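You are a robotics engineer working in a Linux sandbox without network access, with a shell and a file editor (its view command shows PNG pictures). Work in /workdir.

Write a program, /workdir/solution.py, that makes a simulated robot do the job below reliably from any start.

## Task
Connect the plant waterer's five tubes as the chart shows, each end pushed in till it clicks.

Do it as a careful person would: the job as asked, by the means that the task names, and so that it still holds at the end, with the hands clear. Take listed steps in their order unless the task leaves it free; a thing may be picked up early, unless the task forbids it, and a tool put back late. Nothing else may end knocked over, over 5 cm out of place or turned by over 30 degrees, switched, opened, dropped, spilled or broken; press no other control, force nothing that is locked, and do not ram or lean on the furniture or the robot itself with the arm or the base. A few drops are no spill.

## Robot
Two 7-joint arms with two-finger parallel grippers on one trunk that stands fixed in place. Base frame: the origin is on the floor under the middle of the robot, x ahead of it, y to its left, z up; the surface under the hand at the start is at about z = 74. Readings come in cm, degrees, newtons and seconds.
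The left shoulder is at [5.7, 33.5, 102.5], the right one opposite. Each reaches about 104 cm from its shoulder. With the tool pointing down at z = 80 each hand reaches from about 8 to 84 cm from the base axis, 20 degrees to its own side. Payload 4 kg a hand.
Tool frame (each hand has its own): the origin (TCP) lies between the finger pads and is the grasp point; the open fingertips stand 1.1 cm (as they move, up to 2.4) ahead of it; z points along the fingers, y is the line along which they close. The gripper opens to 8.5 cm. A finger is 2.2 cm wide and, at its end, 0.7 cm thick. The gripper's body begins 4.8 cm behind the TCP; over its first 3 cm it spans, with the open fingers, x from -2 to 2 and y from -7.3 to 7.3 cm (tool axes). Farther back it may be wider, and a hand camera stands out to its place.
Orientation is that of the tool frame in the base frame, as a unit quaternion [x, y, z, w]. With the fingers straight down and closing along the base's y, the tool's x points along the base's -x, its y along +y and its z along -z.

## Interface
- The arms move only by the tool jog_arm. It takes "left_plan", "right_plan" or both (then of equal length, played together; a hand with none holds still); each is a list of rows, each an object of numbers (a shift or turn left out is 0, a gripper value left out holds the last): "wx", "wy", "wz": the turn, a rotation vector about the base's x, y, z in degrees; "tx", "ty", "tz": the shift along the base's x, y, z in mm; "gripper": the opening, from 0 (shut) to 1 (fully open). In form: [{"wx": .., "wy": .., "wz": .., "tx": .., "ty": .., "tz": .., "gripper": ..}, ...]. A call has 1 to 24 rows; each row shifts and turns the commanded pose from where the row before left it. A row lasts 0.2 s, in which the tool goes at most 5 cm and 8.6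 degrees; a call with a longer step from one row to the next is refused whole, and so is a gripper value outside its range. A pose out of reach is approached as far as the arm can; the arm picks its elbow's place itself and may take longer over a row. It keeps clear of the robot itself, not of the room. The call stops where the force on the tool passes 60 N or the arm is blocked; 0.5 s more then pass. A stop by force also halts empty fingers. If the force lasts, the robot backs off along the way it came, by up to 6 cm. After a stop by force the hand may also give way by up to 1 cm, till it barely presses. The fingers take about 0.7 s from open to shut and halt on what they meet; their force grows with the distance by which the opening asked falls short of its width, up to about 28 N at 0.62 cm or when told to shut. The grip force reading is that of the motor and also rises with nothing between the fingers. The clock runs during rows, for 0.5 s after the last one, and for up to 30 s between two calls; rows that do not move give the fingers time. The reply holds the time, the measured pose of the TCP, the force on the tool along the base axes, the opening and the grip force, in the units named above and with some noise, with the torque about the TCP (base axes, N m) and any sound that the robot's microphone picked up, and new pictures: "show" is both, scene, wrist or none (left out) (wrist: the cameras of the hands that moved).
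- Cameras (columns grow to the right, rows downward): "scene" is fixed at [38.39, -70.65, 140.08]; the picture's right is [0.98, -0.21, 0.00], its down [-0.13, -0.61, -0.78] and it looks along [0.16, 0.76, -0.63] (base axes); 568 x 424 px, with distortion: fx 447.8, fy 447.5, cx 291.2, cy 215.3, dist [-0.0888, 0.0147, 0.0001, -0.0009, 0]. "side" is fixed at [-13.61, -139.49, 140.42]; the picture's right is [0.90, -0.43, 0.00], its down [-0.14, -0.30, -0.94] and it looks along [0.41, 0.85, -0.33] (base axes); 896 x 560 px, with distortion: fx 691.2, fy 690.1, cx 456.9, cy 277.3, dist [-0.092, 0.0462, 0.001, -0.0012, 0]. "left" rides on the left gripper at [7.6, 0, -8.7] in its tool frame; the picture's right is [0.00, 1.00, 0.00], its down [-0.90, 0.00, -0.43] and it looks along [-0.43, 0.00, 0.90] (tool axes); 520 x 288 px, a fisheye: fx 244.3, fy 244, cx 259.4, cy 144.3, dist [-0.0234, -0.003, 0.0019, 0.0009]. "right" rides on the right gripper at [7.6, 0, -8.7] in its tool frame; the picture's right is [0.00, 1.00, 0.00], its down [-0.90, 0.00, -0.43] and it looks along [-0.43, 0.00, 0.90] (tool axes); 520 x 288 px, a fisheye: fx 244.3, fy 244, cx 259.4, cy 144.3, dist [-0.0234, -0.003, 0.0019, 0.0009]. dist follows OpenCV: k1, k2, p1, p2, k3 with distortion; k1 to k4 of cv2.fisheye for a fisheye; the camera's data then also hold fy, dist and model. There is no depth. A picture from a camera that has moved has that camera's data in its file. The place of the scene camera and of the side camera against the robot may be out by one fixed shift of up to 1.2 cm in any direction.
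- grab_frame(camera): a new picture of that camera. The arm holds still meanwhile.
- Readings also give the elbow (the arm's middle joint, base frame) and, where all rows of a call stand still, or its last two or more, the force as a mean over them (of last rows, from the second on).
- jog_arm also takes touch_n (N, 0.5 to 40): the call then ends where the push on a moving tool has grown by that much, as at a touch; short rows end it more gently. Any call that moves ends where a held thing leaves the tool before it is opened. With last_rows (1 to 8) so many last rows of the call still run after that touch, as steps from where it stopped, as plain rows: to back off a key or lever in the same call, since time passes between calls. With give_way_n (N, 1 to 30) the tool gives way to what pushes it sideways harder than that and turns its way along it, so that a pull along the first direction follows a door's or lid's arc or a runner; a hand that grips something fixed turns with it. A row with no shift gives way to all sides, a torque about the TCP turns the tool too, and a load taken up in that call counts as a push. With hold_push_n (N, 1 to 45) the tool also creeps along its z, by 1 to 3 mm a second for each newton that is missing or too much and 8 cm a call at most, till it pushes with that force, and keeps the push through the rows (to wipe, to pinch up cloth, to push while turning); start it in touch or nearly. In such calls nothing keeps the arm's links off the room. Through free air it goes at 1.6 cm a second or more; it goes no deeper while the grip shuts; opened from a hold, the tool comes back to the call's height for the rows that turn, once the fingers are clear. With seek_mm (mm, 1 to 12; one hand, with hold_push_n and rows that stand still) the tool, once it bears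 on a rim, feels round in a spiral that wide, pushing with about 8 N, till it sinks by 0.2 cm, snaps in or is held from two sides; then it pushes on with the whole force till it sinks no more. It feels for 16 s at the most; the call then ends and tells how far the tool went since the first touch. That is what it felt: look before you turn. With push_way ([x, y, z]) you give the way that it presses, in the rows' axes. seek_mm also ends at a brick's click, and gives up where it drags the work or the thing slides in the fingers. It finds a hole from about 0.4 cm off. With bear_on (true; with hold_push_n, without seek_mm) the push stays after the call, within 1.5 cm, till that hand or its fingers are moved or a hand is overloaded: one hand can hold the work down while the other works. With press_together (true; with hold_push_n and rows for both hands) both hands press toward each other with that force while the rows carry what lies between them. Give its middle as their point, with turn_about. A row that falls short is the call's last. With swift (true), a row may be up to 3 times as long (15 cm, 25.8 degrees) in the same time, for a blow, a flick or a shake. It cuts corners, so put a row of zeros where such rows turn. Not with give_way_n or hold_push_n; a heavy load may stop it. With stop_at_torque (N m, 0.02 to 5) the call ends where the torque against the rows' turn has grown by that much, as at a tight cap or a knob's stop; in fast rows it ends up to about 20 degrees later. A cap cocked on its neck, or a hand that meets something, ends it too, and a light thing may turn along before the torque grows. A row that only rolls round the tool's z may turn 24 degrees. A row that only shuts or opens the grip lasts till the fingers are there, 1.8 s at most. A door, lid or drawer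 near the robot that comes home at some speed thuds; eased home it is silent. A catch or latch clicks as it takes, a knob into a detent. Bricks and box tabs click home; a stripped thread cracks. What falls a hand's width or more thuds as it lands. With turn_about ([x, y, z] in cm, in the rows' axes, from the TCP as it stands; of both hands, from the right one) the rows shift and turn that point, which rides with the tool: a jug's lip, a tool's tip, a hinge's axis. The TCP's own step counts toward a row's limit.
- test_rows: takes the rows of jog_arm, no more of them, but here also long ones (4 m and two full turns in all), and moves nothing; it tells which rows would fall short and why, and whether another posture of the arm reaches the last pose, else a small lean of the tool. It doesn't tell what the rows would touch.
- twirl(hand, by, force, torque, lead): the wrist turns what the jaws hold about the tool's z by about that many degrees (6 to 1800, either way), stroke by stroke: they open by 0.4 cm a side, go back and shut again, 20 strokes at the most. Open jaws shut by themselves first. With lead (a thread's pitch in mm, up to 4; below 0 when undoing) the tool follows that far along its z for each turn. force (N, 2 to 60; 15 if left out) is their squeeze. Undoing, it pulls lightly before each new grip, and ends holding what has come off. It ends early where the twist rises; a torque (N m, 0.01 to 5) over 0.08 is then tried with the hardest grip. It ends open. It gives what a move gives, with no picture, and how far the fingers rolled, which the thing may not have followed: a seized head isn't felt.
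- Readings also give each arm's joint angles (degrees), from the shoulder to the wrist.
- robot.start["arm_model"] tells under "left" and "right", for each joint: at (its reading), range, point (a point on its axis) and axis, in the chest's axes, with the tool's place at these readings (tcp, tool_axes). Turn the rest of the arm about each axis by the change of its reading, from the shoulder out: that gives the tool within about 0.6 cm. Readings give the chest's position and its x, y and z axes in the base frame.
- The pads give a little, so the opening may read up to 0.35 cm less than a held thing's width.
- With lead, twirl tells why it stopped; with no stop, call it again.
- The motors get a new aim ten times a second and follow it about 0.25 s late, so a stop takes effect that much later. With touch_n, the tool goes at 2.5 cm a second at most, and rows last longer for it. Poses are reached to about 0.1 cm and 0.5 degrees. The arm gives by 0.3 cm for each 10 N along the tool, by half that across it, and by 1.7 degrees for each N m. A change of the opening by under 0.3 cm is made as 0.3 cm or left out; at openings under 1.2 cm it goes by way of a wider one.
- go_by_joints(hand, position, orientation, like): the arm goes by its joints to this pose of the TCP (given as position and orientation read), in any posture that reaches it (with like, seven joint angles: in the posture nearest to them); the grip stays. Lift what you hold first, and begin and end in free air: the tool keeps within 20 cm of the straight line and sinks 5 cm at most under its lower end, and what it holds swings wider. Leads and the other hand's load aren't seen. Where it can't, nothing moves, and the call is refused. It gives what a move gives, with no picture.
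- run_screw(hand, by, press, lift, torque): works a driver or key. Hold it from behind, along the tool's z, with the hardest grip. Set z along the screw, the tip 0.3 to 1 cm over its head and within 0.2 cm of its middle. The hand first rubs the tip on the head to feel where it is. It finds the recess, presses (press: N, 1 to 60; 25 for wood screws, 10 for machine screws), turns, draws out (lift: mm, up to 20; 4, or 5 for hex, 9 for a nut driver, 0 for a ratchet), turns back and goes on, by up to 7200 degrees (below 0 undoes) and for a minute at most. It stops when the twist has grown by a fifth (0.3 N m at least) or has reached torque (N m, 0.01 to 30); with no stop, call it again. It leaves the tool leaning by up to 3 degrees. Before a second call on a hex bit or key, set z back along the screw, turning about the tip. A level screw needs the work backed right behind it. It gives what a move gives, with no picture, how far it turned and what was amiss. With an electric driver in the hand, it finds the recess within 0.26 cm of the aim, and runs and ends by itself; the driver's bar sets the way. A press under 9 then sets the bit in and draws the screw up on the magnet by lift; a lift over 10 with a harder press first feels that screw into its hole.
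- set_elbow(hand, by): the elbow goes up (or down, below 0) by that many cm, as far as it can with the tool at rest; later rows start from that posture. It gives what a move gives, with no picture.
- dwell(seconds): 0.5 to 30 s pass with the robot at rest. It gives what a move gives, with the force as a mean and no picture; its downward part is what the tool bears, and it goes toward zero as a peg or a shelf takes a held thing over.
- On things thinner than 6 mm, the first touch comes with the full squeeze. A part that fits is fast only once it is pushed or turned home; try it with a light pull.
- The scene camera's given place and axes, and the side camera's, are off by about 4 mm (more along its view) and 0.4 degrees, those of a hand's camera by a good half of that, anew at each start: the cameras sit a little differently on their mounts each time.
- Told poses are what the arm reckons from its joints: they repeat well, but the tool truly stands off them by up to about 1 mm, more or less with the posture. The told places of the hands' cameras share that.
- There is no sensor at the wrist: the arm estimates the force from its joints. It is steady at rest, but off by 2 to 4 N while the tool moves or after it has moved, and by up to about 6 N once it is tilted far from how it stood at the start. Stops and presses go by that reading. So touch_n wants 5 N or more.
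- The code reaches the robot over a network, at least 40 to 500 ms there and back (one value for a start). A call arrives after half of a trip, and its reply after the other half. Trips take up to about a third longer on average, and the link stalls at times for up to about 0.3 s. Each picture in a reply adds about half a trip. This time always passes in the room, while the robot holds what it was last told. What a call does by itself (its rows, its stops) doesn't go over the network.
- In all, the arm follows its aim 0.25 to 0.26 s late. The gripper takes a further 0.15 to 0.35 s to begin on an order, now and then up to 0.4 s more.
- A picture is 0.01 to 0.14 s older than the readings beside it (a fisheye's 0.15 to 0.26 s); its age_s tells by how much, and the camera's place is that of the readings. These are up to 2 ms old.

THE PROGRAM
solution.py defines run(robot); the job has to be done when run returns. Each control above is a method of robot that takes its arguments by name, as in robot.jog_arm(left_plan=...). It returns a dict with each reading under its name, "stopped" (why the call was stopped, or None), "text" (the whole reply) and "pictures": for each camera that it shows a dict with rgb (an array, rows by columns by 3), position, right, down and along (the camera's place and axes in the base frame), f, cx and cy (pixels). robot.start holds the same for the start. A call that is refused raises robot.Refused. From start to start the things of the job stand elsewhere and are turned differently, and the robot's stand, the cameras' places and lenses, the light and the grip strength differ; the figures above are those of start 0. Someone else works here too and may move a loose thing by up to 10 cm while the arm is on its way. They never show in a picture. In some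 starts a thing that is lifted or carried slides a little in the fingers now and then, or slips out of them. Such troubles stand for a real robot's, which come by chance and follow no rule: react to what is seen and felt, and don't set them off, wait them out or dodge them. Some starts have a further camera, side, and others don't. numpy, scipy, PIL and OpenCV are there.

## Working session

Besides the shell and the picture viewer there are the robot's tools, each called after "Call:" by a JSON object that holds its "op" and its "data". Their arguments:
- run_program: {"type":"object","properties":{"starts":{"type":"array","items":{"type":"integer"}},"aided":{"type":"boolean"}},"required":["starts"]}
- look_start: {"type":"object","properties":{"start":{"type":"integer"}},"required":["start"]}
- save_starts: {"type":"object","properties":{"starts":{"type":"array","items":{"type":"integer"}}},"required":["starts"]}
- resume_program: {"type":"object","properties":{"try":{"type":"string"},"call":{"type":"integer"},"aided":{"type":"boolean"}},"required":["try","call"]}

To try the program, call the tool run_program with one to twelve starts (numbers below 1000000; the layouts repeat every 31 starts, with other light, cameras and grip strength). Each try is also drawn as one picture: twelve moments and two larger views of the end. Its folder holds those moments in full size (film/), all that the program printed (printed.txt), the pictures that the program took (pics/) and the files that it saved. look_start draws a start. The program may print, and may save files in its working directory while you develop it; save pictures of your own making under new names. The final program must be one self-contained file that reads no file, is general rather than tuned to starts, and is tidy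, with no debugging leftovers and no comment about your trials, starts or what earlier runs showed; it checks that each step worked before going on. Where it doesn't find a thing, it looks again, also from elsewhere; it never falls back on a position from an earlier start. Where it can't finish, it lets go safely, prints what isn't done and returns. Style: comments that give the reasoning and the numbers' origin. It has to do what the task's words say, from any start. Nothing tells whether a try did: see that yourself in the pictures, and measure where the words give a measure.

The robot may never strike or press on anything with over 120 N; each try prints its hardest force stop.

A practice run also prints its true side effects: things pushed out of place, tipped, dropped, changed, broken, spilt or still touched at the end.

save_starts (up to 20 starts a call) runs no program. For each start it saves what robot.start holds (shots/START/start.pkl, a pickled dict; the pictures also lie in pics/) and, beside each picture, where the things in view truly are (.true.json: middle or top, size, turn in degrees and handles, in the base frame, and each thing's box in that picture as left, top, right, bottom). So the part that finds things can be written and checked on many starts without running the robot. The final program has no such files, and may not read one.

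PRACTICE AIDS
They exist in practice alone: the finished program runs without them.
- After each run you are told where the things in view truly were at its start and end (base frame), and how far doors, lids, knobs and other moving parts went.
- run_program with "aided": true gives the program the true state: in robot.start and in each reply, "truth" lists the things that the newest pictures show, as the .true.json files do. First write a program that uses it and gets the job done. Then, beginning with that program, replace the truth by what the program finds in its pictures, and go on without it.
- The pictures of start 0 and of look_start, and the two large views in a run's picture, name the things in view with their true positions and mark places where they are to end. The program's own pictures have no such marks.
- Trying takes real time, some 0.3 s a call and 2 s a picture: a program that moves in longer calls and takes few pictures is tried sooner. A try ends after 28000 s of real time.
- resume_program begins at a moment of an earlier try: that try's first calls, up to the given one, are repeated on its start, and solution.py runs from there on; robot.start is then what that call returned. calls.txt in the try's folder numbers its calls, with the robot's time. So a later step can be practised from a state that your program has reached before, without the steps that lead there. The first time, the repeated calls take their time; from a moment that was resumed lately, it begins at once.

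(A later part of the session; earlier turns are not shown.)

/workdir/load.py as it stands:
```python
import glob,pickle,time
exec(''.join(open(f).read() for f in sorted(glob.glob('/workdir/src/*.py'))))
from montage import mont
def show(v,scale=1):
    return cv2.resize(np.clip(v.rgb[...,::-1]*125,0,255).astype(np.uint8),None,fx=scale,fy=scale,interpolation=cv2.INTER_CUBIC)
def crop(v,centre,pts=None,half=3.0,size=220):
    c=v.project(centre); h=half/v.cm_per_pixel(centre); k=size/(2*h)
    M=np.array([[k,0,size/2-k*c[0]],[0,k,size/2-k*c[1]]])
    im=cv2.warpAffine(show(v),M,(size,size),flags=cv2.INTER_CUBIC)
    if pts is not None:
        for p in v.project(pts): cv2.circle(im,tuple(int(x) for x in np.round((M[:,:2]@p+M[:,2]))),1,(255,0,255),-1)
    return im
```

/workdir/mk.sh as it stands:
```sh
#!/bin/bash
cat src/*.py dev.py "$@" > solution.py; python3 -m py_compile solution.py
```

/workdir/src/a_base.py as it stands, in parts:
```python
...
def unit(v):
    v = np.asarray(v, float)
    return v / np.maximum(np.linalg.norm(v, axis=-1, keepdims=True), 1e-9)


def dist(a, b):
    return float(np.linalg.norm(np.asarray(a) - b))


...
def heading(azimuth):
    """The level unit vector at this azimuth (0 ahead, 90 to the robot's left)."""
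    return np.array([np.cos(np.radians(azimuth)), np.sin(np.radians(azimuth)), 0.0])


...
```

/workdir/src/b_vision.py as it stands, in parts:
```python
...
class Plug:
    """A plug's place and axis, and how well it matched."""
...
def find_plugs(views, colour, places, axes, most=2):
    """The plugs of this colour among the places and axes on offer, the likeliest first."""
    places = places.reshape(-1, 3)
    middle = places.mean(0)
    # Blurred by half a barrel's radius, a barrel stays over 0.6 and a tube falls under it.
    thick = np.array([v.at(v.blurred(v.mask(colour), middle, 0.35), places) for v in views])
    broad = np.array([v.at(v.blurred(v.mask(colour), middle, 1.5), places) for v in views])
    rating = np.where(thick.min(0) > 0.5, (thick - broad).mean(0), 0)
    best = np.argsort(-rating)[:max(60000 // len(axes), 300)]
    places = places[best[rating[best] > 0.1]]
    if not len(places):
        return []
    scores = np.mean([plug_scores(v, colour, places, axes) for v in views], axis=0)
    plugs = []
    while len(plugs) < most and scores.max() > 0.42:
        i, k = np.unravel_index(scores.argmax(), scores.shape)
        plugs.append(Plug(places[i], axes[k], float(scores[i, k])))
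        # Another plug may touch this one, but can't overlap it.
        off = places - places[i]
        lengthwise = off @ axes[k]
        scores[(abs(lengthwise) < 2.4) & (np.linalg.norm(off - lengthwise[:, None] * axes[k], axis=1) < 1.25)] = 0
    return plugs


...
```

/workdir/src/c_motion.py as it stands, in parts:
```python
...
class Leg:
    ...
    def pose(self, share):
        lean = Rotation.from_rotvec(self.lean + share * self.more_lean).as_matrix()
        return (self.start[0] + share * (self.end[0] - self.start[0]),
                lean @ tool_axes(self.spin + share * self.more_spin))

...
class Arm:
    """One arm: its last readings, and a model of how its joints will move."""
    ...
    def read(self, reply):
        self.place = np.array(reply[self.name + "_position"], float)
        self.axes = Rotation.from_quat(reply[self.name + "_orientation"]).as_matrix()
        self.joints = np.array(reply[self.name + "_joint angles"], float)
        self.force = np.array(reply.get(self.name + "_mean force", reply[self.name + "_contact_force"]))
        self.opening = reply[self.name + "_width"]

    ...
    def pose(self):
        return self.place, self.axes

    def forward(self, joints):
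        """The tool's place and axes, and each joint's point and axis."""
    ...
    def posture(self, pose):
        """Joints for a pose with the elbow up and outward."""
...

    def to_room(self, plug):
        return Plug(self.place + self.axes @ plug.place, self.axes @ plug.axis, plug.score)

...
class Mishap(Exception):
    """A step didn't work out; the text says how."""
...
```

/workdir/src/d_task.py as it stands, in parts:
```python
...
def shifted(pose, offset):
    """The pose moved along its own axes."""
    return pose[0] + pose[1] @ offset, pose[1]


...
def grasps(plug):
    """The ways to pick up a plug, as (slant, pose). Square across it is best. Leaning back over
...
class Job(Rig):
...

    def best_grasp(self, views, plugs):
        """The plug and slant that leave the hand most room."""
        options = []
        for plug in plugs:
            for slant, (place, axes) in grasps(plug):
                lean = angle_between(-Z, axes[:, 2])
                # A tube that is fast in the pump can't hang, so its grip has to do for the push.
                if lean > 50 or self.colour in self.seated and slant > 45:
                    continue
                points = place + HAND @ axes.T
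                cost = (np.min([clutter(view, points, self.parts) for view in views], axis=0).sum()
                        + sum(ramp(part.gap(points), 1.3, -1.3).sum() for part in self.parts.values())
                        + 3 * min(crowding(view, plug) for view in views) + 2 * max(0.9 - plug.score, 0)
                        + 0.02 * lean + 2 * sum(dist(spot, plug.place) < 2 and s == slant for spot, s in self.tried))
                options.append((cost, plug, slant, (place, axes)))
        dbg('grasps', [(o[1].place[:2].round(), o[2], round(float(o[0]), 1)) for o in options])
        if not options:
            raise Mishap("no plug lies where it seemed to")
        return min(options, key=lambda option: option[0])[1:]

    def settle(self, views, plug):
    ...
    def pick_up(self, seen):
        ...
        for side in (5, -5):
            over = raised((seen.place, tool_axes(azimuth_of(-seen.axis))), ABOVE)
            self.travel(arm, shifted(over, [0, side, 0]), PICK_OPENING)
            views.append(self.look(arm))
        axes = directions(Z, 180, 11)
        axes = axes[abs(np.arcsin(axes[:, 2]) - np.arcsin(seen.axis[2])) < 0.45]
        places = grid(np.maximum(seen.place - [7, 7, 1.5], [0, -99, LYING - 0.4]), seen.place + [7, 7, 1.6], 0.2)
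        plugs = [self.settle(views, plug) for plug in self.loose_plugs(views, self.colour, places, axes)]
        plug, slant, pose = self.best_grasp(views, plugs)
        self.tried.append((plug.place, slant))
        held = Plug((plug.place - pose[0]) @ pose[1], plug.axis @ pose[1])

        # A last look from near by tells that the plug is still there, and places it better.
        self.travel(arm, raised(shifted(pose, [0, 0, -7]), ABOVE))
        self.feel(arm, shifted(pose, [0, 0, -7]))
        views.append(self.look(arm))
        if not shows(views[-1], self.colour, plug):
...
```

```bash
cd /workdir && python - <<'EOF'
p='src/b_vision.py'; s=open(p).read()
s=s.replace('''        # Another plug may touch this one, but can't overlap it.
        off = places - places[i]
        lengthwise = off @ axes[k]
        scores[(abs(lengthwise) < 2.4) & (np.linalg.norm(off - lengthwise[:, None] * axes[k], axis=1) < 1.25)] = 0
''','''        # Another plug may touch this one, but can't overlap it in the picture.
        off, side = places - places[i], unit(np.cross(axes[k], places[i] - views[0].eye))
        scores[(abs(off @ axes[k]) < 2.4) & (abs(off @ side) < 1.25)] = 0
''')
open(p,'w').write(s)
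p='src/c_motion.py'; s=open(p).read()
s=s.replace('''    def to_room(self, plug):''','''    def reaches(self, pose):
        return dist(self.forward(self.posture(pose))[0], pose[0]) < 0.3

    def to_room(self, plug):''')
open(p,'w').write(s)
p='src/d_task.py'; s=open(p).read()
s=s.replace('''    def best_grasp(self, views, plugs):
        """The plug and slant that leave the hand most room."""''','''    def best_grasp(self, arm, views, plugs):
        """The plug, slant and pose that leave the hand most room."""''')
s=s.replace('''        if not options:
            raise Mishap("no plug lies where it seemed to")
        return min(options, key=lambda option: option[0])[1:]
''','''        for _, plug, slant, pose in sorted(options, key=lambda option: option[0]):
            if arm.reaches(shifted(pose, [0, 0, -7])):
                return plug, slant, pose
        raise Mishap("no plug lies there within reach")
''')
s=s.replace("self.best_grasp(views, plugs)","self.best_grasp(arm, views, plugs)")
open(p,'w').write(s)
EOF
python - <<'EOF'
from load import *
st=pickle.load(open('/workdir/shots/8/start.pkl','rb')); a=Arm('left',st)
for pl in (Plug([53.6,24,74.7],[1,-0.1,0]),Plug([30,38,74.7],heading(36)),Plug([62,34,74.7],heading(-23)),Plug([33,17,74.7],heading(0)),Plug([40,30,74.7],heading(200))):
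    t=time.time(); print([(s,round(dist(a.forward(a.posture(shifted(p,[0,0,-7])))[0],shifted(p,[0,0,-7])[0]),2)) for s,p in grasps(pl)],time.time()-t)
EOF
./mk.sh
```

```text
[(90, 0.0), (55, 0.0), (45, 1.86), (35, 3.88)] 0.6708168983459473
[(90, 0.0), (55, 4.85), (45, 4.81), (35, 3.68)] 0.555199384689331
[(90, 0.0), (55, 0.0), (45, 0.01), (35, 0.02)] 0.49117183685302734
[(90, 0.0), (55, 2.51), (45, 3.03), (35, 2.84)] 0.45183467864990234
[(90, 0.0), (55, 0.0), (45, 0.0), (35, 0.0)] 0.37395668029785156
```

```bash
cd /workdir && ls && wc -l src/*.py dev.py solution.py && cat mk.sh pr.sh
```

```text
__pycache__
calls.py
dev.py
e1.py
e2.py
e3.py
e4.py
e5.py
e6.py
e7.py
e8.py
frames.py
kin.py
lib.py
load.py
mk.sh
montage.py
ortho.py
pics
pr.sh
replay.py
rod.py
runs
series.py
shots
solution.py
src
start0
t1.py
t10.py
t11.py
t12.py
t13.py
t14.py
t15.py
t16.py
t17.py
t18.py
t19.py
t2.py
t20.py
t21.py
t22.py
t23.py
t24.py
t25.py
t26.py
t27.py
t28.py
t29.py
t3.py
t30.py
t31.py
t32.py
t33.py
t34.py
t4.py
t5.py
t6.py
t7.py
t8.py
t9.py
tmp
truth.py
    78 src/a_base.py
   483 src/b_vision.py
   235 src/c_motion.py
   513 src/d_task.py
    43 dev.py
  1352 solution.py
  2704 total
#!/bin/bash
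cat src/*.py dev.py "$@" > solution.py; python3 -m py_compile solution.py
#!/bin/bash
# pr.sh RUN [grep pattern]
grep -v '^ *$' runs/$1/printed.txt | grep -E "${2:-.}" | cut -c1-${W:-250}
```

```bash
cd /workdir && cat src/a_base.py src/c_motion.py
```

```text
import time

import cv2
import numpy as np
from scipy import ndimage
from scipy.optimize import least_squares
from scipy.spatial import cKDTree
from scipy.spatial.transform import Rotation

X, Y, Z = np.eye(3)
TABLE = 74.0
NEAR_EDGE = 13.0    # the table's edge is some 15 cm before the pump's ports; this keeps inside it
FULL_OPENING = 8.5
CAMERA = np.array([7.6, 0.0, -8.7])     # a hand's camera in its tool's frame

# A plug, measured in close pictures: a coloured barrel, a steel spigot ahead of it and a grey
# cone behind it. Its place is the barrel's middle, its axis points to the spigot.
BARREL_R, BARREL_HALF = 0.7, 1.3
SPIGOT, CONE, CONE_R = 0.8, 0.8, 0.5
RIM = 1.22      # the barrel's edges are rounded, so its rims show this far from its middle
TUBE_R = 0.25
# A port is an upright grey boss with a dark mouth. Its place is the middle of its top.
BOSS_R, BOSS_HEIGHT, MOUTH_R = 1.1, 1.2, 0.3

# Shares of red, green and blue in the tubes' colours once the table is balanced to grey.
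HUES = {"red": (0.60, 0.215, 0.185), "yellow": (0.487, 0.417, 0.096),
        "blue": (0.157, 0.29, 0.553), "green": (0.235, 0.50, 0.265)}


def unit(v):
    v = np.asarray(v, float)
    return v / np.maximum(np.linalg.norm(v, axis=-1, keepdims=True), 1e-9)


def dist(a, b):
    return float(np.linalg.norm(np.asarray(a) - b))


def turn(axis, degrees):
    return Rotation.from_rotvec(unit(axis) * np.radians(degrees)).as_matrix()


def heading(azimuth):
    """The level unit vector at this azimuth (0 ahead, 90 to the robot's left)."""
    return np.array([np.cos(np.radians(azimuth)), np.sin(np.radians(azimuth)), 0.0])


def azimuth_of(v):
    return float(np.degrees(np.arctan2(v[1], v[0])))


def angle_between(a, b):
    return float(np.degrees(np.arccos(np.clip(unit(a) @ unit(b), -1, 1))))


def wrap(degrees):
    return (degrees + 180) % 360 - 180


def ramp(x, low, high):
    """0 at low, 1 at high and straight in between; high may be the smaller one."""
    return np.clip((x - low) / (high - low), 0, 1)


def grid(low, high, step):
    """Points that fill a box, as an array of shape (nx, ny, nz, 3)."""
    steps = np.broadcast_to(step, 3)
    axes = [np.arange(a, b + 1e-6, s) for a, b, s in zip(low, high, steps)]
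    return np.stack(np.meshgrid(*axes, indexing="ij"), -1)


def directions(middle, spread, step):
    """Unit vectors about step degrees apart that lie within spread degrees of middle."""
    count = int(41253 / step ** 2)                   # a sphere has 41253 square degrees
    k = np.arange(count) + 0.5
    z, a = 1 - 2 * k / count, k * np.pi * (3 - 5 ** 0.5)
    v = np.stack([np.sqrt(1 - z * z) * np.cos(a), np.sqrt(1 - z * z) * np.sin(a), z], -1)
    return v[v @ unit(middle) >= np.cos(np.radians(spread))]


# ---------------------------------------------------------------------------- moving

DOWN = np.diag([-1.0, 1.0, -1.0])   # fingers down, camera toward the robot
ELBOW_OUT = 13.0    # with the elbows this far outward the arms keep apart, and no upper arm is upright


def tool_axes(camera_azimuth, tilt=0.0, lean_azimuth=None):
    """The hand with its camera toward one azimuth, leaning by tilt toward that or another one."""
    lean = camera_azimuth if lean_azimuth is None else lean_azimuth
    return turn(heading(lean + 90), tilt) @ turn(Z, camera_azimuth - 180) @ DOWN


def lean_and_spin(axes):
    """Splits an orientation into a lean (a level rotation vector) and the camera's azimuth."""
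    up = -axes[:, 2]
    lean = unit(np.cross(Z, up)) * np.arccos(np.clip(up[2], -1, 1))
    return lean, azimuth_of(Rotation.from_rotvec(-lean).apply(axes[:, 0]))


def finger_bodies(opening):
    """Corners of boxes that hold the fingers and their links, in the tool's frame."""
    tip, half = 2.4 - 1.3 * (opening / FULL_OPENING) ** 2, opening / 2
    # Each end of a box: its z, its half width along x, and from where to where it spans y.
    finger = ((tip, 1.15, half, half + 0.8), (tip - 3.8, 1.4, half, half + 1.5))
    links = ((tip - 3.8, 1.9, half, half + 3.3), (-8.0, 3.0, min(half, 1.0), 7.5))
    return [np.array([[x * width, sign * y, z] for z, width, *span in body for x in (-1, 1) for y in span])
            for body in (finger, links) for sign in (1, -1)]


class Leg:
    """A stretch of a hand's way: straight, with lean and spin changing evenly."""

    def __init__(self, start, end, extra_spin=0):
        self.start, self.end = start, end
        self.lean, self.spin = lean_and_spin(start[1])
        lean, spin = lean_and_spin(end[1])
        self.more_lean, self.more_spin = lean - self.lean, wrap(spin - self.spin) + extra_spin
        self.length = dist(start[0], end[0])
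        # Lean and spin add up unevenly, so the angle is reckoned at the fastest rate on the way.
        steps = Rotation.from_matrix([self.pose(share)[1] for share in np.linspace(0, 1, 9)])
        self.angle = 8 * np.degrees((steps[1:] * steps[:-1].inv()).magnitude().max())

    def pose(self, share):
        lean = Rotation.from_rotvec(self.lean + share * self.more_lean).as_matrix()
        return (self.start[0] + share * (self.end[0] - self.start[0]),
                lean @ tool_axes(self.spin + share * self.more_spin))

    def rows(self, shares):
        poses = [self.pose(s) for s in shares]
        steps = [np.r_[10 * (b[0] - a[0]), Rotation.from_matrix(b[1] @ a[1].T).as_rotvec(degrees=True)]
                 for a, b in zip(poses, poses[1:])]
        return [dict(zip(("tx", "ty", "tz", "wx", "wy", "wz"), map(float, s))) for s in steps]


class Arm:
    """One arm: its last readings, and a model of how its joints will move."""

    def __init__(self, name, start):
        self.name, self.side = name, 1 if name == "left" else -1
        model = start["arm_model"][name]
        chest, origin = np.array(start["chest axes"]).T, np.array(start["chest position"])
        self.zero, self.limit = np.array(model["at"]), np.array(model["range"])
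        self.points = np.array(model["point"]) @ chest.T + origin
        self.hinges = unit(np.array(model["axis"]) @ chest.T)
        self.tool = chest @ model["tcp"] + origin, chest @ np.array(model["tool_axes"]).T
        self.read(start)
        self.grey = None            # the table's colour to its camera
        self.mount = np.zeros(3)    # how far that camera sits off its told place
        self.held = None            # the plug between its fingers, in the tool's frame
        self.ready = False          # whether that grip is fit to push the plug home

    def read(self, reply):
        self.place = np.array(reply[self.name + "_position"], float)
        self.axes = Rotation.from_quat(reply[self.name + "_orientation"]).as_matrix()
        self.joints = np.array(reply[self.name + "_joint angles"], float)
        self.force = np.array(reply.get(self.name + "_mean force", reply[self.name + "_contact_force"]))
        self.opening = reply[self.name + "_width"]

    @property
    def pose(self):
        return self.place, self.axes

    def forward(self, joints):
        """The tool's place and axes, and each joint's point and axis."""
        turns = Rotation.from_rotvec(self.hinges * np.radians(joints - self.zero)[:, None]).as_matrix()
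        axes, shift, points, hinges = np.eye(3), np.zeros(3), [], []
        for point, hinge, own in zip(self.points, self.hinges, turns):
            points.append(axes @ point + shift)
            hinges.append(axes @ hinge)
            shift, axes = shift + axes @ (point - own @ point), axes @ own
        return axes @ self.tool[0] + shift, axes @ self.tool[1], np.array(points), np.array(hinges)

    def follow(self, leg):
        """The joints after a leg, and the strain on it: how far the tool misses (cm) and a
        twentieth of the degrees by which joints want to pass their stops.

        Like the robot, it takes the least joint motion and holds a joint at its stop.
        """
        count, joints, worst, excess = int(max(leg.length / 4, leg.angle / 10)) + 1, self.joints, 0.0, 0.0
        for k in range(1, count + 1):
            goal, goal_axes = leg.pose(k / count)
            for attempt in range(4):
                place, axes, points, hinges = self.forward(joints)
                miss = np.r_[(goal - place) / 20, Rotation.from_matrix(goal_axes @ axes.T).as_rotvec()]
                if attempt == 3 or np.linalg.norm(miss) < 0.003:
                    break
                slopes = np.r_[np.cross(hinges, place - points).T / 20, hinges.T]
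                for _ in range(2):
                    step = np.degrees(slopes.T @ np.linalg.solve(slopes @ slopes.T + 1e-3 * np.eye(6), miss))
                    moved = np.clip(joints + step, self.limit[:, 0] + 1, self.limit[:, 1] - 1)
                    excess += abs(joints + step - moved).sum()
                    slopes = slopes * (moved == joints + step)
                joints = moved
            worst = max(worst, 20 * np.linalg.norm(miss), (14 - joints[1]) / 5)
        return joints, worst + excess / 20

    def leg_to(self, pose, may_unwind=True):
        """The leg to a pose. The last joint can't pass its stop, so the hand may have to spin
        the long way round."""
        leg = Leg(self.pose, pose)
        if may_unwind:
            strain = self.follow(leg)[1]
            if strain > 0.8:
                other = Leg(self.pose, pose, -360 * np.sign(leg.more_spin))
                if self.follow(other)[1] + 0.5 < strain:
                    return other
        return leg

    def elbow_out(self, joints):
        """How far the elbow stands to the arm's own side of the upright plane through shoulder
        and wrist."""
        points = self.forward(joints)[2]
        return self.side * (points[3] - points[1]) @ unit(np.cross(Z, points[5] - points[1]))

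    def posture(self, pose):
        """Joints for a pose with the elbow up and outward."""
        def misses(joints):
            place, axes = self.forward(joints)[:2]
            return np.r_[place - pose[0], 20 * Rotation.from_matrix(axes @ pose[1].T).as_rotvec(),
                         0.05 * (self.elbow_out(joints) - ELBOW_OUT)]

        bounds = self.limit[:, 0] + 4, self.limit[:, 1] - 4
        bounds[0][[1, 5]] = 10      # shoulder and wrist bend one way only
        fits = [least_squares(misses, [0, 35, -30, 85, 10, 70, last], bounds=bounds, max_nfev=40)
                for last in (-120, 0, 120)]
        return min(fits, key=lambda fit: fit.cost + 1e-7 * np.sum(fit.x[:3] ** 2)).x

    def reaches(self, pose):
        return dist(self.forward(self.posture(pose))[0], pose[0]) < 0.3

    def to_room(self, plug):
        return Plug(self.place + self.axes @ plug.place, self.axes @ plug.axis, plug.score)

    def to_tool(self, plug):
        return Plug((plug.place - self.place) @ self.axes, plug.axis @ self.axes, plug.score)


class Mishap(Exception):
    """A step didn't work out; the text says how."""


class Rig:
    """The robot with both arms and their cameras."""

    def __init__(self, robot):
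        self.robot = robot
        self.clicks = 0
        self.arms = self.left, self.right = Arm("left", robot.start), Arm("right", robot.start)

    def other(self, arm):
        return self.right if arm is self.left else self.left

    def call(self, control, **arguments):
        reply = getattr(self.robot, control)(**arguments)
        for arm in self.arms:
            arm.read(reply)
        self.clicks += any(line.startswith("heard") and ("snap" in line or "click" in line)
                           for line in reply["text"].splitlines())
        return reply

    def jog(self, plans, **options):
        return self.call("jog_arm", **{arm.name + "_plan": rows for arm, rows in plans.items()}, **options)

    def move(self, goals, speed=4.5, opening=None, may_unwind=False, must_arrive=True, **options):
        """Takes hands to poses together. speed is in cm a row; the first and last rows are shorter."""
        legs = {arm: arm.leg_to(pose, may_unwind) for arm, pose in goals.items()}
        # The robot takes 8.6 degrees a row at most.
        need = max(max(leg.length / speed, leg.angle / min(8.2, 3 * speed)) for leg in legs.values())
        sizes = np.r_[0.5, np.ones(max(int(np.ceil(need - 1)), 0)), 0.5]
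        shares = np.r_[0, np.cumsum(sizes) / sizes.sum()]
        plans = {arm: leg.rows(shares) for arm, leg in legs.items()}
        for arm, width in (opening or {}).items():
            plans[arm][0]["gripper"] = width / FULL_OPENING
        for k in range(0, len(sizes), 24):
            reply = self.jog({arm: rows[k:k + 24] for arm, rows in plans.items()}, **options)
            if reply["stopped"]:
                break
        for arm, (place, axes) in goals.items():
            if must_arrive and (dist(arm.place, place) > 0.6 or angle_between(arm.axes[:, 0], axes[:, 0]) > 3):
                raise Mishap(f"the {arm.name} hand " + ("met something" if reply["stopped"] else "fell short"))

    def feel(self, arm, pose, speed=2.0, **options):
        """A move among things, which ends at a light touch. The force reading wanders by 4 N."""
        self.move({arm: pose}, speed, touch_n=10, **options)

    def travel(self, arm, pose, opening=None):
        """Takes an empty hand through free air, and mends the arm's posture if that has drifted."""
        joints, strain = arm.follow(arm.leg_to(pose))
        if strain > 0.8 or abs(arm.elbow_out(joints) - ELBOW_OUT) > 5:
            try:
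                self.call("go_by_joints", hand=arm.name, position=pose[0].tolist(),
                          orientation=Rotation.from_matrix(pose[1]).as_quat().tolist(),
                          like=arm.posture(pose).tolist())
            except self.robot.Refused as refusal:
                dbg('refused', refusal)
                pass                # the rows below then take it there in its present posture
        self.move({arm: pose}, 3 if arm.held else 4.5, {arm: opening} if opening else None, may_unwind=True)

    def grip(self, arm, width):
        return self.jog({arm: [{"gripper": width / FULL_OPENING}]})

    def wait(self, seconds):
        return self.call("dwell", seconds=seconds)

    def bare_look(self, arm):
        time.sleep(0.35)            # a picture is up to 0.26 s old, and the arm follows 0.25 s late
        return View(self.robot.grab_frame(camera=arm.name)["pictures"][arm.name], arm.grey, arm.axes @ arm.mount)

    def look(self, arm):
        view = self.bare_look(arm)
        for corners in finger_bodies(arm.opening):
            view.hide(arm.place + corners @ arm.axes.T)
        return view
```

```bash
cd /workdir && cat src/d_task.py
```

```text
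# ---------------------------------------------------------------------------- the job

# The chart: each tube's port on the pump, the part and port at its far end, and the hand that
# serves the pump. The other hand comes from its own side, so the inner ports go first.
CHART = {"red": ("1", "trough", "ROCKET", "right"), "yellow": ("2", "trough", "PARSLEY", "right"),
         "green": ("4", "trough", "OREGANO", "left"), "blue": ("3", "trough", "CHARD", "left"),
         "black": ("IN", "tank", "TANK", "right")}

LYING = TABLE + BARREL_R        # height of a plug on the table
ABOVE = 101.0                   # a TCP this high clears the finished tubes, which arch up to 97
LEVEL = np.array([heading(a) for a in range(0, 360, 10)])
PICK_OPENING = 2.8              # 0.7 cm to either side of a barrel, and still narrow among tubes
RELEASE = 2.2                   # frees a seated plug without reaching the plants 2 cm from it
# For pushing, the fingers cross the barrel at this angle: the tube then passes the hand's body,
# and the pads bear on a line long enough to keep the plug from tipping.
SLANT = 35.0
# The barrel's middle in that grip. It is 1.1 cm over the port when seated, and the pads' lowest
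# corner is then 0.3 cm clear of the port.
HOLD = np.array([0.19, 0.0, 2.02])
# A port's funnel catches a spigot 0.25 cm off. These shifts (cm back toward the hand's camera,
# and sideways) are tried in turn; the camera's line of sight is the least certain direction.
SHIFTS = ((0, 0), (0.3, 0), (-0.3, 0), (0, 0.25), (0, -0.25), (0.55, 0), (-0.55, 0))
# Points on the outside of a hand at PICK_OPENING, in the tool's frame: the corners of fingers,
# links and body (z, half sizes along x and y), and the camera.
HAND = np.array([[x * wide, y * long, z] for z, wide, long in
                 ((0, 1.1, 2.3), (-2.2, 1.4, 4.6), (-4.3, 1.9, 5.6), (-6.4, 2, 6.6), (-9, 2, 6.6), (-9, 3.8, 3))
                 for x in (1, -1) for y in (1, -1)] + [[9.5, y, -7.5] for y in (2.5, -2.5)])


def shifted(pose, offset):
    """The pose moved along its own axes."""
    return pose[0] + pose[1] @ offset, pose[1]


def raised(pose, height):
    return np.r_[pose[0][:2], height], pose[1]


def slant_pose(plug, out, slant=SLANT, hold=HOLD):
    """The hand on a plug, coming from the side out, with its fingers slanting toward the spigot."""
    out = unit(out - out @ plug.axis * plug.axis)
    cos, sin = np.cos(np.radians(slant)), np.sin(np.radians(slant))
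    x, z = sin * plug.axis + cos * out, cos * plug.axis - sin * out
    axes = np.column_stack([x, np.cross(z, x), z])
    return plug.place - axes @ hold, axes


def grasps(plug):
    """The ways to pick up a plug, as (slant, pose). Square across it is best. Leaning back over
    the tube keeps the hand's wide links off tall things beside the plug."""
    if plug.axis[2] < -0.7:         # it hangs or stands on its spigot
        return [(SLANT, slant_pose(plug, heading(a))) for a in range(90, 271, 30)]
    # The shut fingertips are at z = 2.37 and stay 0.2 cm or more over what the plug lies on.
    place, axes = slant_pose(plug, Z, 90, np.array([0, 0, 2.0]))
    found = [(90, (place, axes * [-1, -1, 1]))]
    for slant, ahead in ((55, 0.4), (45, 0.45), (35, 0.3)):
        cos, sin = np.cos(np.radians(slant)), np.sin(np.radians(slant))
        hold = [-1.1, 0, 2.37] + 0.5 * np.array([cos, 0, -sin]) + ahead * np.array([sin, 0, cos])
        found.append((slant, slant_pose(plug, Z, slant, hold)))
    return found


def slant_of(held):
    """The angle from the fingers to a held plug's spigot; above 0 toward the camera."""
    return float(np.degrees(np.arctan2(held.axis[0], held.axis[2])))


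class Job(Rig):
    """A tube is lifted by one plug, so that the other hangs spigot down. The free hand takes that
    one in the grip for pushing; then the first plug is let hang and taken likewise. Both hands
    carry the plugs to their ports and push them home, the pump's first.

    What comes next always follows from what the hands hold, so the job goes on after a mishap.
    """

    def __init__(self, robot):
        super().__init__(robot)
        self.parts = make_parts()
        self.todo = list(CHART)
        self.seated = {}            # by colour: the plug in the pump, while the other is still out
        self.tried = []             # grasps begun, as (place, slant), so as not to repeat a bad one
        self.misses = 0             # mishaps since the last step that worked
        self.choose(self.todo[0])

    def choose(self, colour):
        self.colour = colour
        self.near = self.left if CHART[colour][3] == "left" else self.right
        self.far = self.other(self.near)

    def home(self, arm):
        """The azimuth from which a hand takes a hanging plug. At right angles to each other the
        hands stay apart, and each is turned as it will be at its port."""
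        return 180 - 5 * arm.side if arm is self.near else 92 * arm.side

    def holders(self):
        return [arm for arm in (self.near, self.far) if arm.held]

    def check_grips(self):
        """A barrel reads 1.35 to 1.41 cm between the pads."""
        for arm in self.holders():
            if not 1.2 < arm.opening < 1.6:
                arm.held = None
                raise Mishap(f"the {arm.name} hand has no hold of the plug")

    def let_go(self, arm, opening):
        self.grip(arm, opening)
        arm.held = None

    def park(self, arm):
        self.travel(arm, (np.array([42, 27 * arm.side, 114.0]), tool_axes(self.home(arm), 20)), FULL_OPENING)

    # ------------------------------------------------------------------------ finding

    def survey(self):
        """Finds each camera's place on its hand, and the pump, the trough and the tank."""
        shots = {arm: [] for arm in self.arms}
        for x, tilt in ((38, 0), (45, 22)):
            for arm in self.arms:
                self.travel(arm, (np.array([x, 16 * arm.side, 109.0]), tool_axes(180, tilt)), FULL_OPENING)
                shots[arm].append((self.bare_look(arm), arm.pose))
                arm.grey = shots[arm][0][0].grey
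        views = []
        for arm in self.arms:
            arm.mount, share = find_mount(*zip(*shots[arm]))
            dbg('mount', arm.mount, share)
            for view, (place, axes) in shots[arm]:
                view.eye += axes @ arm.mount
                for corners in finger_bodies(FULL_OPENING):
                    view.hide(place + corners @ axes.T)
                views.append(view)
        for x, y in ((50, 14), (36, 20), (56, 22)):
            if self.find_parts(views):
                return
            for arm in self.arms:
                self.travel(arm, (np.array([x, y * arm.side, 112.0]), tool_axes(180, 12)))
                views.append(self.look(arm))
        raise Mishap("the pump, the trough or the tank isn't in sight")

    def find_parts(self, views):
        """The pump stands within reach of both hands, and the others within a tube's length of it."""
        pump = self.parts["pump"]
        for name, low, high in (("pump", (25, -25), (65, 25)), ("trough", (4, -20), (26, 12)), ("tank", (0, 8), (28, 38))):
            part, origin = self.parts[name], np.zeros(2) if name == "pump" else pump.place[:2]
            score, part.place, part.yaw = part.match(views, origin + low, origin + high)
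            dbg(name, score, part.place, part.yaw)
            if score < 0.55:
                return False
        return True

    def recheck(self, part, view):
        """Follows a part that has been moved: it then matches clearly better somewhere else."""
        spot = part.place[:2]
        there = part.match([view], spot - 1.2, spot + 1.2, part.yaw + np.array([-3, 0, 3]))[0]
        score, place, yaw = part.match([view], spot - 12, spot + 12)
        dbg('recheck', there, score, place - part.place, yaw - part.yaw)
        if score > max(there + 0.08, 0.45):
            part.place, part.yaw = place, yaw

    def loose_plugs(self, views, colour, places, axes):
        seated = self.seated.get(colour)
        return [plug for plug in find_plugs(views, colour, places, axes, 3)
                if plug.score > 0.55 and max(tail_score(view, colour, plug) for view in views) > 0.6
                and not (seated and dist(plug.place, seated.place) < 2)]

    def next_tube(self):
        """Looks over the table for the next tube, and gives one of its plugs. A tube that lies
        on others goes before them."""
        first = self.right if self.todo[0] in ("red", "yellow") else self.left
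        colours = [self.colour] if self.colour in self.seated and self.colour in self.todo else self.todo
        pump = self.parts["pump"].place * [1, 1, 0]
        for arm in (first, self.other(first)):
            self.park(self.other(arm))
            views = []
            for x, y in ((-6, 22), (0, 12)):
                self.travel(arm, (pump + [x, y * arm.side, ABOVE + 3], tool_axes(180)), PICK_OPENING)
                views.append(self.look(arm))
                places = grid(pump + [-NEAR_EDGE, 22 * arm.side - 24, LYING], pump + [22, 22 * arm.side + 24, LYING], 0.15)
                found = {c: self.loose_plugs(views[-1:], c, places, LEVEL) for c in colours}
                if plug := self.topmost(views[-1], found, places.reshape(-1, 3)):
                    return plug
            # None lies flat on the table, so both pictures are searched in depth.
            places = grid(pump + [-NEAR_EDGE, 14 * arm.side - 22, LYING], pump + [22, 14 * arm.side + 22, 88], 0.3)
            for colour in colours:
                for plug in self.loose_plugs(views, colour, places, directions(-Z, 125, 15)):
                    self.choose(colour)
                    return plug
        raise Mishap("no loose plug is in sight")

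    def topmost(self, view, found, places):
        found = {c: plugs[0] for c, plugs in found.items() if plugs and plugs[0].score > 0.65}
        if not found:
            return None
        under = {c: lies_under(view, c, [o for o in found if o != c], places - 0.3 * Z) for c in found}
        dbg('found', {c: (found[c].place[:2], round(found[c].score, 2), round(under[c], 2)) for c in found})
        self.choose(min(found, key=lambda c: max(under[c], 0.45)))
        return found[self.colour]

    # ------------------------------------------------------------------------ taking

    def best_grasp(self, arm, views, plugs):
        """The plug, slant and pose that leave the hand most room."""
        options = []
        for plug in plugs:
            for slant, (place, axes) in grasps(plug):
                lean = angle_between(-Z, axes[:, 2])
                # A tube that is fast in the pump can't hang, so its grip has to do for the push.
                if lean > 50 or self.colour in self.seated and slant > 45:
                    continue
                points = place + HAND @ axes.T
                cost = (np.min([clutter(view, points, self.parts) for view in views], axis=0).sum()
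                        + sum(ramp(part.gap(points), 1.3, -1.3).sum() for part in self.parts.values())
                        + 3 * min(crowding(view, plug) for view in views) + 2 * max(0.9 - plug.score, 0)
                        + 0.02 * lean + 2 * sum(dist(spot, plug.place) < 2 and s == slant for spot, s in self.tried))
                options.append((cost, plug, slant, (place, axes)))
        dbg('grasps', [(o[1].place[:2].round(), o[2], round(float(o[0]), 1)) for o in options])
        for _, plug, slant, pose in sorted(options, key=lambda option: option[0]):
            if arm.reaches(shifted(pose, [0, 0, -7])):
                return plug, slant, pose
        raise Mishap("no plug lies there within reach")

    def settle(self, views, plug):
        """Fits a plug; the table gives the height of one that lies on it better than the pictures."""
        fitted = refine_plug(views, self.colour, plug)
        if fitted.place[2] < LYING + 0.3:
            fitted = refine_plug(views, self.colour, Plug([*fitted.place[:2], LYING], fitted.axis), (0.6, 0.6, 0.03))
        return Plug(fitted.place, fitted.axis, plug.score)

    def pick_up(self, seen):
        tethered = self.colour in self.seated
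        arm = self.far if tethered else self.left if seen.place[1] > self.parts["pump"].place[1] else self.right
        self.park(self.other(arm))
        views = []
        for side in (5, -5):
            over = raised((seen.place, tool_axes(azimuth_of(-seen.axis))), ABOVE)
            self.travel(arm, shifted(over, [0, side, 0]), PICK_OPENING)
            views.append(self.look(arm))
        axes = directions(Z, 180, 11)
        axes = axes[abs(np.arcsin(axes[:, 2]) - np.arcsin(seen.axis[2])) < 0.45]
        places = grid(np.maximum(seen.place - [7, 7, 1.5], [0, -99, LYING - 0.4]), seen.place + [7, 7, 1.6], 0.2)
        plugs = [self.settle(views, plug) for plug in self.loose_plugs(views, self.colour, places, axes)]
        plug, slant, pose = self.best_grasp(arm, views, plugs)
        self.tried.append((plug.place, slant))
        held = Plug((plug.place - pose[0]) @ pose[1], plug.axis @ pose[1])

        # A last look from near by tells that the plug is still there, and places it better.
        self.travel(arm, raised(shifted(pose, [0, 0, -7]), ABOVE))
        self.feel(arm, shifted(pose, [0, 0, -7]))
        views.append(self.look(arm))
        if not shows(views[-1], self.colour, plug):
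            raise Mishap("the plug is no longer there")
        closer = self.settle(views, plug)
        dbg('near', slant, plug.place, closer.place, closer.axis, closer.score, 'true', true_near(self.colour, plug.place))
        self.feel(arm, (pose[0] + closer.place - plug.place, pose[1]), 1.0)
        self.grip(arm, 0)
        arm.held, arm.ready = held, tethered
        dbg('picked', state(arm), held.place, true_held(self.colour, arm))
        self.check_grips()
        self.move({arm: raised(arm.pose, arm.place[2] + 13 if tethered else ABOVE + 2)}, 3)
        if not tethered:
            # High enough for the free plug to pass over the parts, and out of the other hand's way.
            spin = lean_and_spin(arm.axes)[1]
            self.travel(arm, (np.array([46, 21 * arm.side, 119.0]), tool_axes(spin, 10, 100 * arm.side)))
        self.check_grips()

    def hanging_pose(self, holder):
        """The holder's pose, the point around which the free plug then hangs, and the way from
        there back toward the holder.

        The offsets are those of the 31 cm tube under its own weight, as seen in pictures. The
        stations leave the free plug 5 cm over the finished tubes and both arms well within reach.
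        """
        taker, slant = self.other(holder), slant_of(holder.held)
        if slant < 0:
            back = self.home(taker) - 90 * holder.side
            below = np.array([50, 0, 102.5]) if taker is self.far else np.array([52, 4 * holder.side, 102.5])
            return (below + 9.2 * heading(back) + 18.8 * Z, tool_axes(back + 180, 30, back)), below, back
        back = self.home(holder) + 10 * np.sign(wrap(self.home(taker) - self.home(holder)))
        below = np.array([47, -2 * taker.side, 102.5]) - 4.4 * heading(self.home(taker))
        return (below + 7.6 * heading(back) + 15 * Z, tool_axes(back, slant - SLANT - 3)), below, back

    def take_hanging(self, arm):
        """The free hand takes the hanging plug in the grip for pushing."""
        holder, out, views = self.other(arm), heading(self.home(arm)), []
        pose, below, back = self.hanging_pose(holder)
        if dist(pose[0], holder.place) > 1:
            self.travel(holder, pose)
        self.check_grips()
        afar = below + 10.8 * out + 10 * Z, tool_axes(self.home(arm), SLANT)
        self.travel(arm, shifted(afar, [0, 4, 0]), FULL_OPENING)
        self.wait(2.0)              # the plug stops swinging
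        views.append(self.look(arm))
        self.move({arm: shifted(afar, [0, -4, 0])})
        views.append(self.look(arm))
        dbg('viewed', state(*self.arms), true_held(self.colour, holder))
        self.check_grips()
        wider = 1.6 if self.misses else 1.0
        box = wider * (4.5 + 3 * abs(out))
        plugs = find_plugs(views, self.colour, grid(below - box, below + box, 0.22),
                           directions(0.32 * heading(back) - Z, 25 * wider, 8), 1)
        if not plugs:
            raise Mishap("the hanging plug isn't in sight")
        plug = refine_plug(views, self.colour, plugs[0])
        dbg('hanging', below, plugs[0].score, plug.place, plug.axis, plug.score, 'true', true_near(self.colour, plug.place))

        # Two more pictures from near by, and a last one with the plug between the fingers.
        for side in (-3.8, 3.8):
            self.feel(arm, shifted(slant_pose(plug, out), [0, side, -6.5]))
            views.append(self.look(arm))
        plug = refine_plug(views, self.colour, plug)
        dbg('close', plug.place, plug.axis, plug.score, 'true', true_near(self.colour, plug.place) - plug.place)
        if plug.score < 0.6 or not shows(views[-1], self.colour, plug):
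            raise Mishap("the hanging plug has moved")
        self.move({arm: shifted(slant_pose(plug, out), [0, 0, -5])}, opening={arm: 4.0})
        self.move({arm: slant_pose(plug, out)}, 1.5)
        views.append(self.look(arm))
        if not shows(views[-1], self.colour, plug):
            raise Mishap("the hanging plug isn't between the fingers")
        held = arm.to_tool(refine_plug(views, self.colour, plug))
        self.grip(arm, 0)
        arm.held, arm.ready = Plug(held.place * [1, 0, 1], held.axis * [1, 0, 1]), True     # the pads centre it
        dbg('took', state(arm), arm.held.place, 'true', true_held(self.colour, arm))
        self.check_grips()

    def let_hang(self, arm):
        """Lets this hand's plug hang from the other hand, from close by so that it swings little."""
        holder, out = self.other(arm), heading(self.home(arm))
        pose, below, _ = self.hanging_pose(holder)
        self.move({holder: pose, arm: (below + 11.5 * out + 5 * Z, arm.axes)}, 2)
        dbg('swap', state(*self.arms), true_held(self.colour, holder))
        self.check_grips()
        self.let_go(arm, FULL_OPENING)
        self.move({arm: (below + 16 * out + 12 * Z + (8 * arm.side * Y if arm is self.near else 0), arm.axes)})

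    def lay_down(self, arm):
        """Puts the held plug on the table beside the pump. A loose tube then runs away from the
        table's edge, and one that is fast in the pump arches back from a plug that points ahead."""
        tethered, pump = self.colour in self.seated, self.parts["pump"].place * [1, 1, 0]
        spot = pump + [2 if tethered else -8, 19 * arm.side, 0]
        axes = tool_axes(180 * ((slant_of(arm.held) > 0) != tethered))
        self.travel(arm, (spot + (92 if tethered else 119) * Z, axes))
        self.feel(arm, (spot + (LYING + 3) * Z, axes), must_arrive=False)
        self.let_go(arm, PICK_OPENING)

    # ------------------------------------------------------------------------ plugging in

    def target(self, arm):
        inlet, part, outlet, _ = CHART[self.colour]
        return (self.parts["pump"], inlet) if arm is self.near else (self.parts[part], outlet)

    def port(self, arm):
        part, name = self.target(arm)
        return part.port(name)

    def approach(self, arm):
        """The azimuth toward which a hand leans at its port. At the trough it is 22 degrees off
        the row, which keeps the far finger off the plant behind the port."""
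        part = self.target(arm)[0]
        if arm is self.near:
            return 180 + part.yaw
        return part.yaw + 112 * arm.side if part is self.parts["trough"] else 95 * arm.side

    def over_port(self, arm, height, back=0.0, side=0.0):
        """The pose that holds the plug upright with its spigot so high over the port."""
        azimuth = self.approach(arm)
        axes = tool_axes(azimuth, slant_of(arm.held))
        tip = self.port(arm) + height * Z + back * heading(azimuth) + side * heading(azimuth + 90)
        return tip - axes @ arm.held.tip, axes

    def find_ports(self, arms):
        """Carries the plugs toward their ports, and finds these and the plugs in pictures on the way."""
        first, top = arms[0], 100 if len(arms) == 2 else 94
        poses = {arm: self.over_port(arm, top - self.port(arm)[2], 2.5) for arm in arms}
        # Nearly upright, a hand sees the parts whole, which tells one port from the next.
        poses[first] = poses[first][0] + 3 * Z, tool_axes(self.approach(first), 15)
        self.move(poses, 2, may_unwind=len(arms) == 1)
        self.check_grips()
        view = self.look(first)
        for arm in arms:
            self.recheck(self.target(arm)[0], view)
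        dbg('over', state(*self.arms), *[true_held(self.colour, a) for a in self.arms])
        self.move({arm: self.over_port(arm, top - self.port(arm)[2], 2.5) for arm in arms}, 2)
        shots = {arm: [] for arm in arms}
        for height, side in ((10, 0), (4.5, 3.5), (4.5, -3.5)):
            self.move({arm: self.over_port(arm, height, 2.5, side) for arm in arms}, 2)
            self.check_grips()
            for arm in arms:
                shots[arm].append((self.look(arm), arm.to_room(arm.held)))
        for arm in arms:
            views, plugs = zip(*shots[arm])
            place, share = find_port(views, self.port(arm), 1.5)
            slide = slide_of(views, self.colour, plugs)
            dbg('port', self.port(arm), place, share, 'slide', slide)
            if share < 0.45:
                raise Mishap("a port isn't where it should be")
            part = self.target(arm)[0]
            part.place = part.place + (place - self.port(arm)) * [1, 1, 0]
            if abs(slide) > 0.3:    # less is within the measure's scatter
                arm.held = Plug(arm.held.place + slide * arm.held.axis, arm.held.axis)
            if not -0.35 < slide < 0.6 and len(arms) == 2:
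                arm.ready = False
                raise Mishap(f"the plug has slid in the {arm.name} hand")

    def push_home(self, arm):
        """Pushes till the plug clicks, which takes some 16 N. The call ends at 22 N and then eases
        off. A plug that bears on the rim or jams aslant is lifted a little and shifted."""
        clicks = self.clicks
        for back, side in SHIFTS:
            height = min(arm.to_room(arm.held).tip[2] - self.port(arm)[2] + 0.25, 0.3)
            if back or side:
                self.move({arm: self.over_port(arm, height, back, side)}, 0.5, must_arrive=False)
            if self.clicks == clicks:
                self.jog({arm: [{"tz": -2.0}] * 14}, touch_n=22)
            dbg('pushed', arm.name, (back, side), arm.to_room(arm.held).tip - self.port(arm), arm.force, arm.opening, self.clicks - clicks, true_held(self.colour, arm))
            if self.clicks > clicks:
                return
            self.check_grips()
        arm.ready = self.colour in self.seated      # if it can, it takes the plug anew
        raise Mishap("the plug didn't click")

    def plug_in(self):
        arms = self.holders()
        self.find_ports(arms)
        for height, back, speed in ((4.0, 2.5, 2), (3.5, 0, 2), (0.4, 0, 1)):
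            self.move({arm: self.over_port(arm, height, back) for arm in arms}, speed)
        dbg('hover', state(*self.arms), *[true_held(self.colour, a) for a in self.arms])
        self.check_grips()
        for arm in arms:
            self.push_home(arm)
            self.let_go(arm, RELEASE)
            self.seated.setdefault(self.colour, Plug(self.port(arm) + 1.1 * Z, -Z))
        self.todo.remove(self.colour)
        dbg('DONE', self.colour)
        self.withdraw()

    # ------------------------------------------------------------------------ the whole

    def withdraw(self):
        """Takes the hands up and apart. An empty one first backs out the way it came."""
        empty = [arm for arm in self.arms if not arm.held]
        for arm in empty:
            if arm.opening < RELEASE - 0.3:
                self.grip(arm, PICK_OPENING)
        if backing := [arm for arm in empty if arm.place[2] < ABOVE or arm.opening < 8 and self.other(arm).held]:
            self.move({arm: shifted(arm.pose, [0, 0, -6]) for arm in backing}, 1.5, must_arrive=False)
        goals = {}
        for arm in self.arms:
            height = 94 if arm.held and self.colour in self.seated else ABOVE + 3
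            if arm.place[2] < height:
                lean, spin = lean_and_spin(arm.axes)
                goals[arm] = raised((arm.place, tool_axes(spin, min(np.degrees(np.linalg.norm(lean)), 25))), height)
        if goals:
            self.move(goals, 3, must_arrive=False)
        if len(empty) == 2:
            self.move({arm: (np.array([44, 25 * arm.side, 112.0]), tool_axes(lean_and_spin(arm.axes)[1]))
                       for arm in self.arms}, may_unwind=True, must_arrive=False)
        elif empty and self.colour in self.seated:
            self.park(empty[0])

    def step(self):
        holders = self.holders()
        if not holders:
            self.pick_up(self.next_tube())
        elif self.misses >= 3 or self.colour not in self.todo:      # begin this tube anew
            self.let_hang(holders[0]) if len(holders) == 2 else self.lay_down(holders[0])
            self.withdraw()
            if self.holders():
                return
        elif len(holders) == 1 and self.colour not in self.seated:
            self.take_hanging(self.other(holders[0]))
        elif not all(arm.ready for arm in holders):
            self.let_hang(next(arm for arm in holders if not arm.ready))
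        else:
            self.plug_in()
        self.misses = 0

    def connect_all(self):
        """Gives the colours of the tubes that it couldn't connect."""
        mishaps, left_out, shaken = dict.fromkeys(CHART, 0), [], False
        while (self.todo or self.holders()) and sum(mishaps.values()) < 40:
            try:
                if shaken:
                    shaken = False
                    self.withdraw()
                self.step()
            except (Mishap, self.robot.Refused) as mishap:
                colour = self.colour if self.colour in self.todo or not self.todo else self.todo[0]
                print(f"{colour} tube: {mishap}")
                dbg('MISHAP', mishap, state(*self.arms))
                shaken, self.misses = True, self.misses + 1
                mishaps[colour] += 1
                if mishaps[colour] >= 10 and colour in self.todo:
                    self.todo.remove(colour)
                    left_out.append(colour)
        return left_out + self.todo


def run(robot):
    job = Job(robot)
    try:
        job.survey()
    except Mishap as mishap:
        print(f"Not done, no tube is connected: {mishap}.")
        return
    left_out = job.connect_all()
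    for arm in job.holders():
        job.let_go(arm, PICK_OPENING)
    if left_out:
        job.withdraw()
        print("Not done, these tubes aren't connected:", ", ".join(left_out))
    else:
        print("All five tubes are connected; each end clicked.")
```

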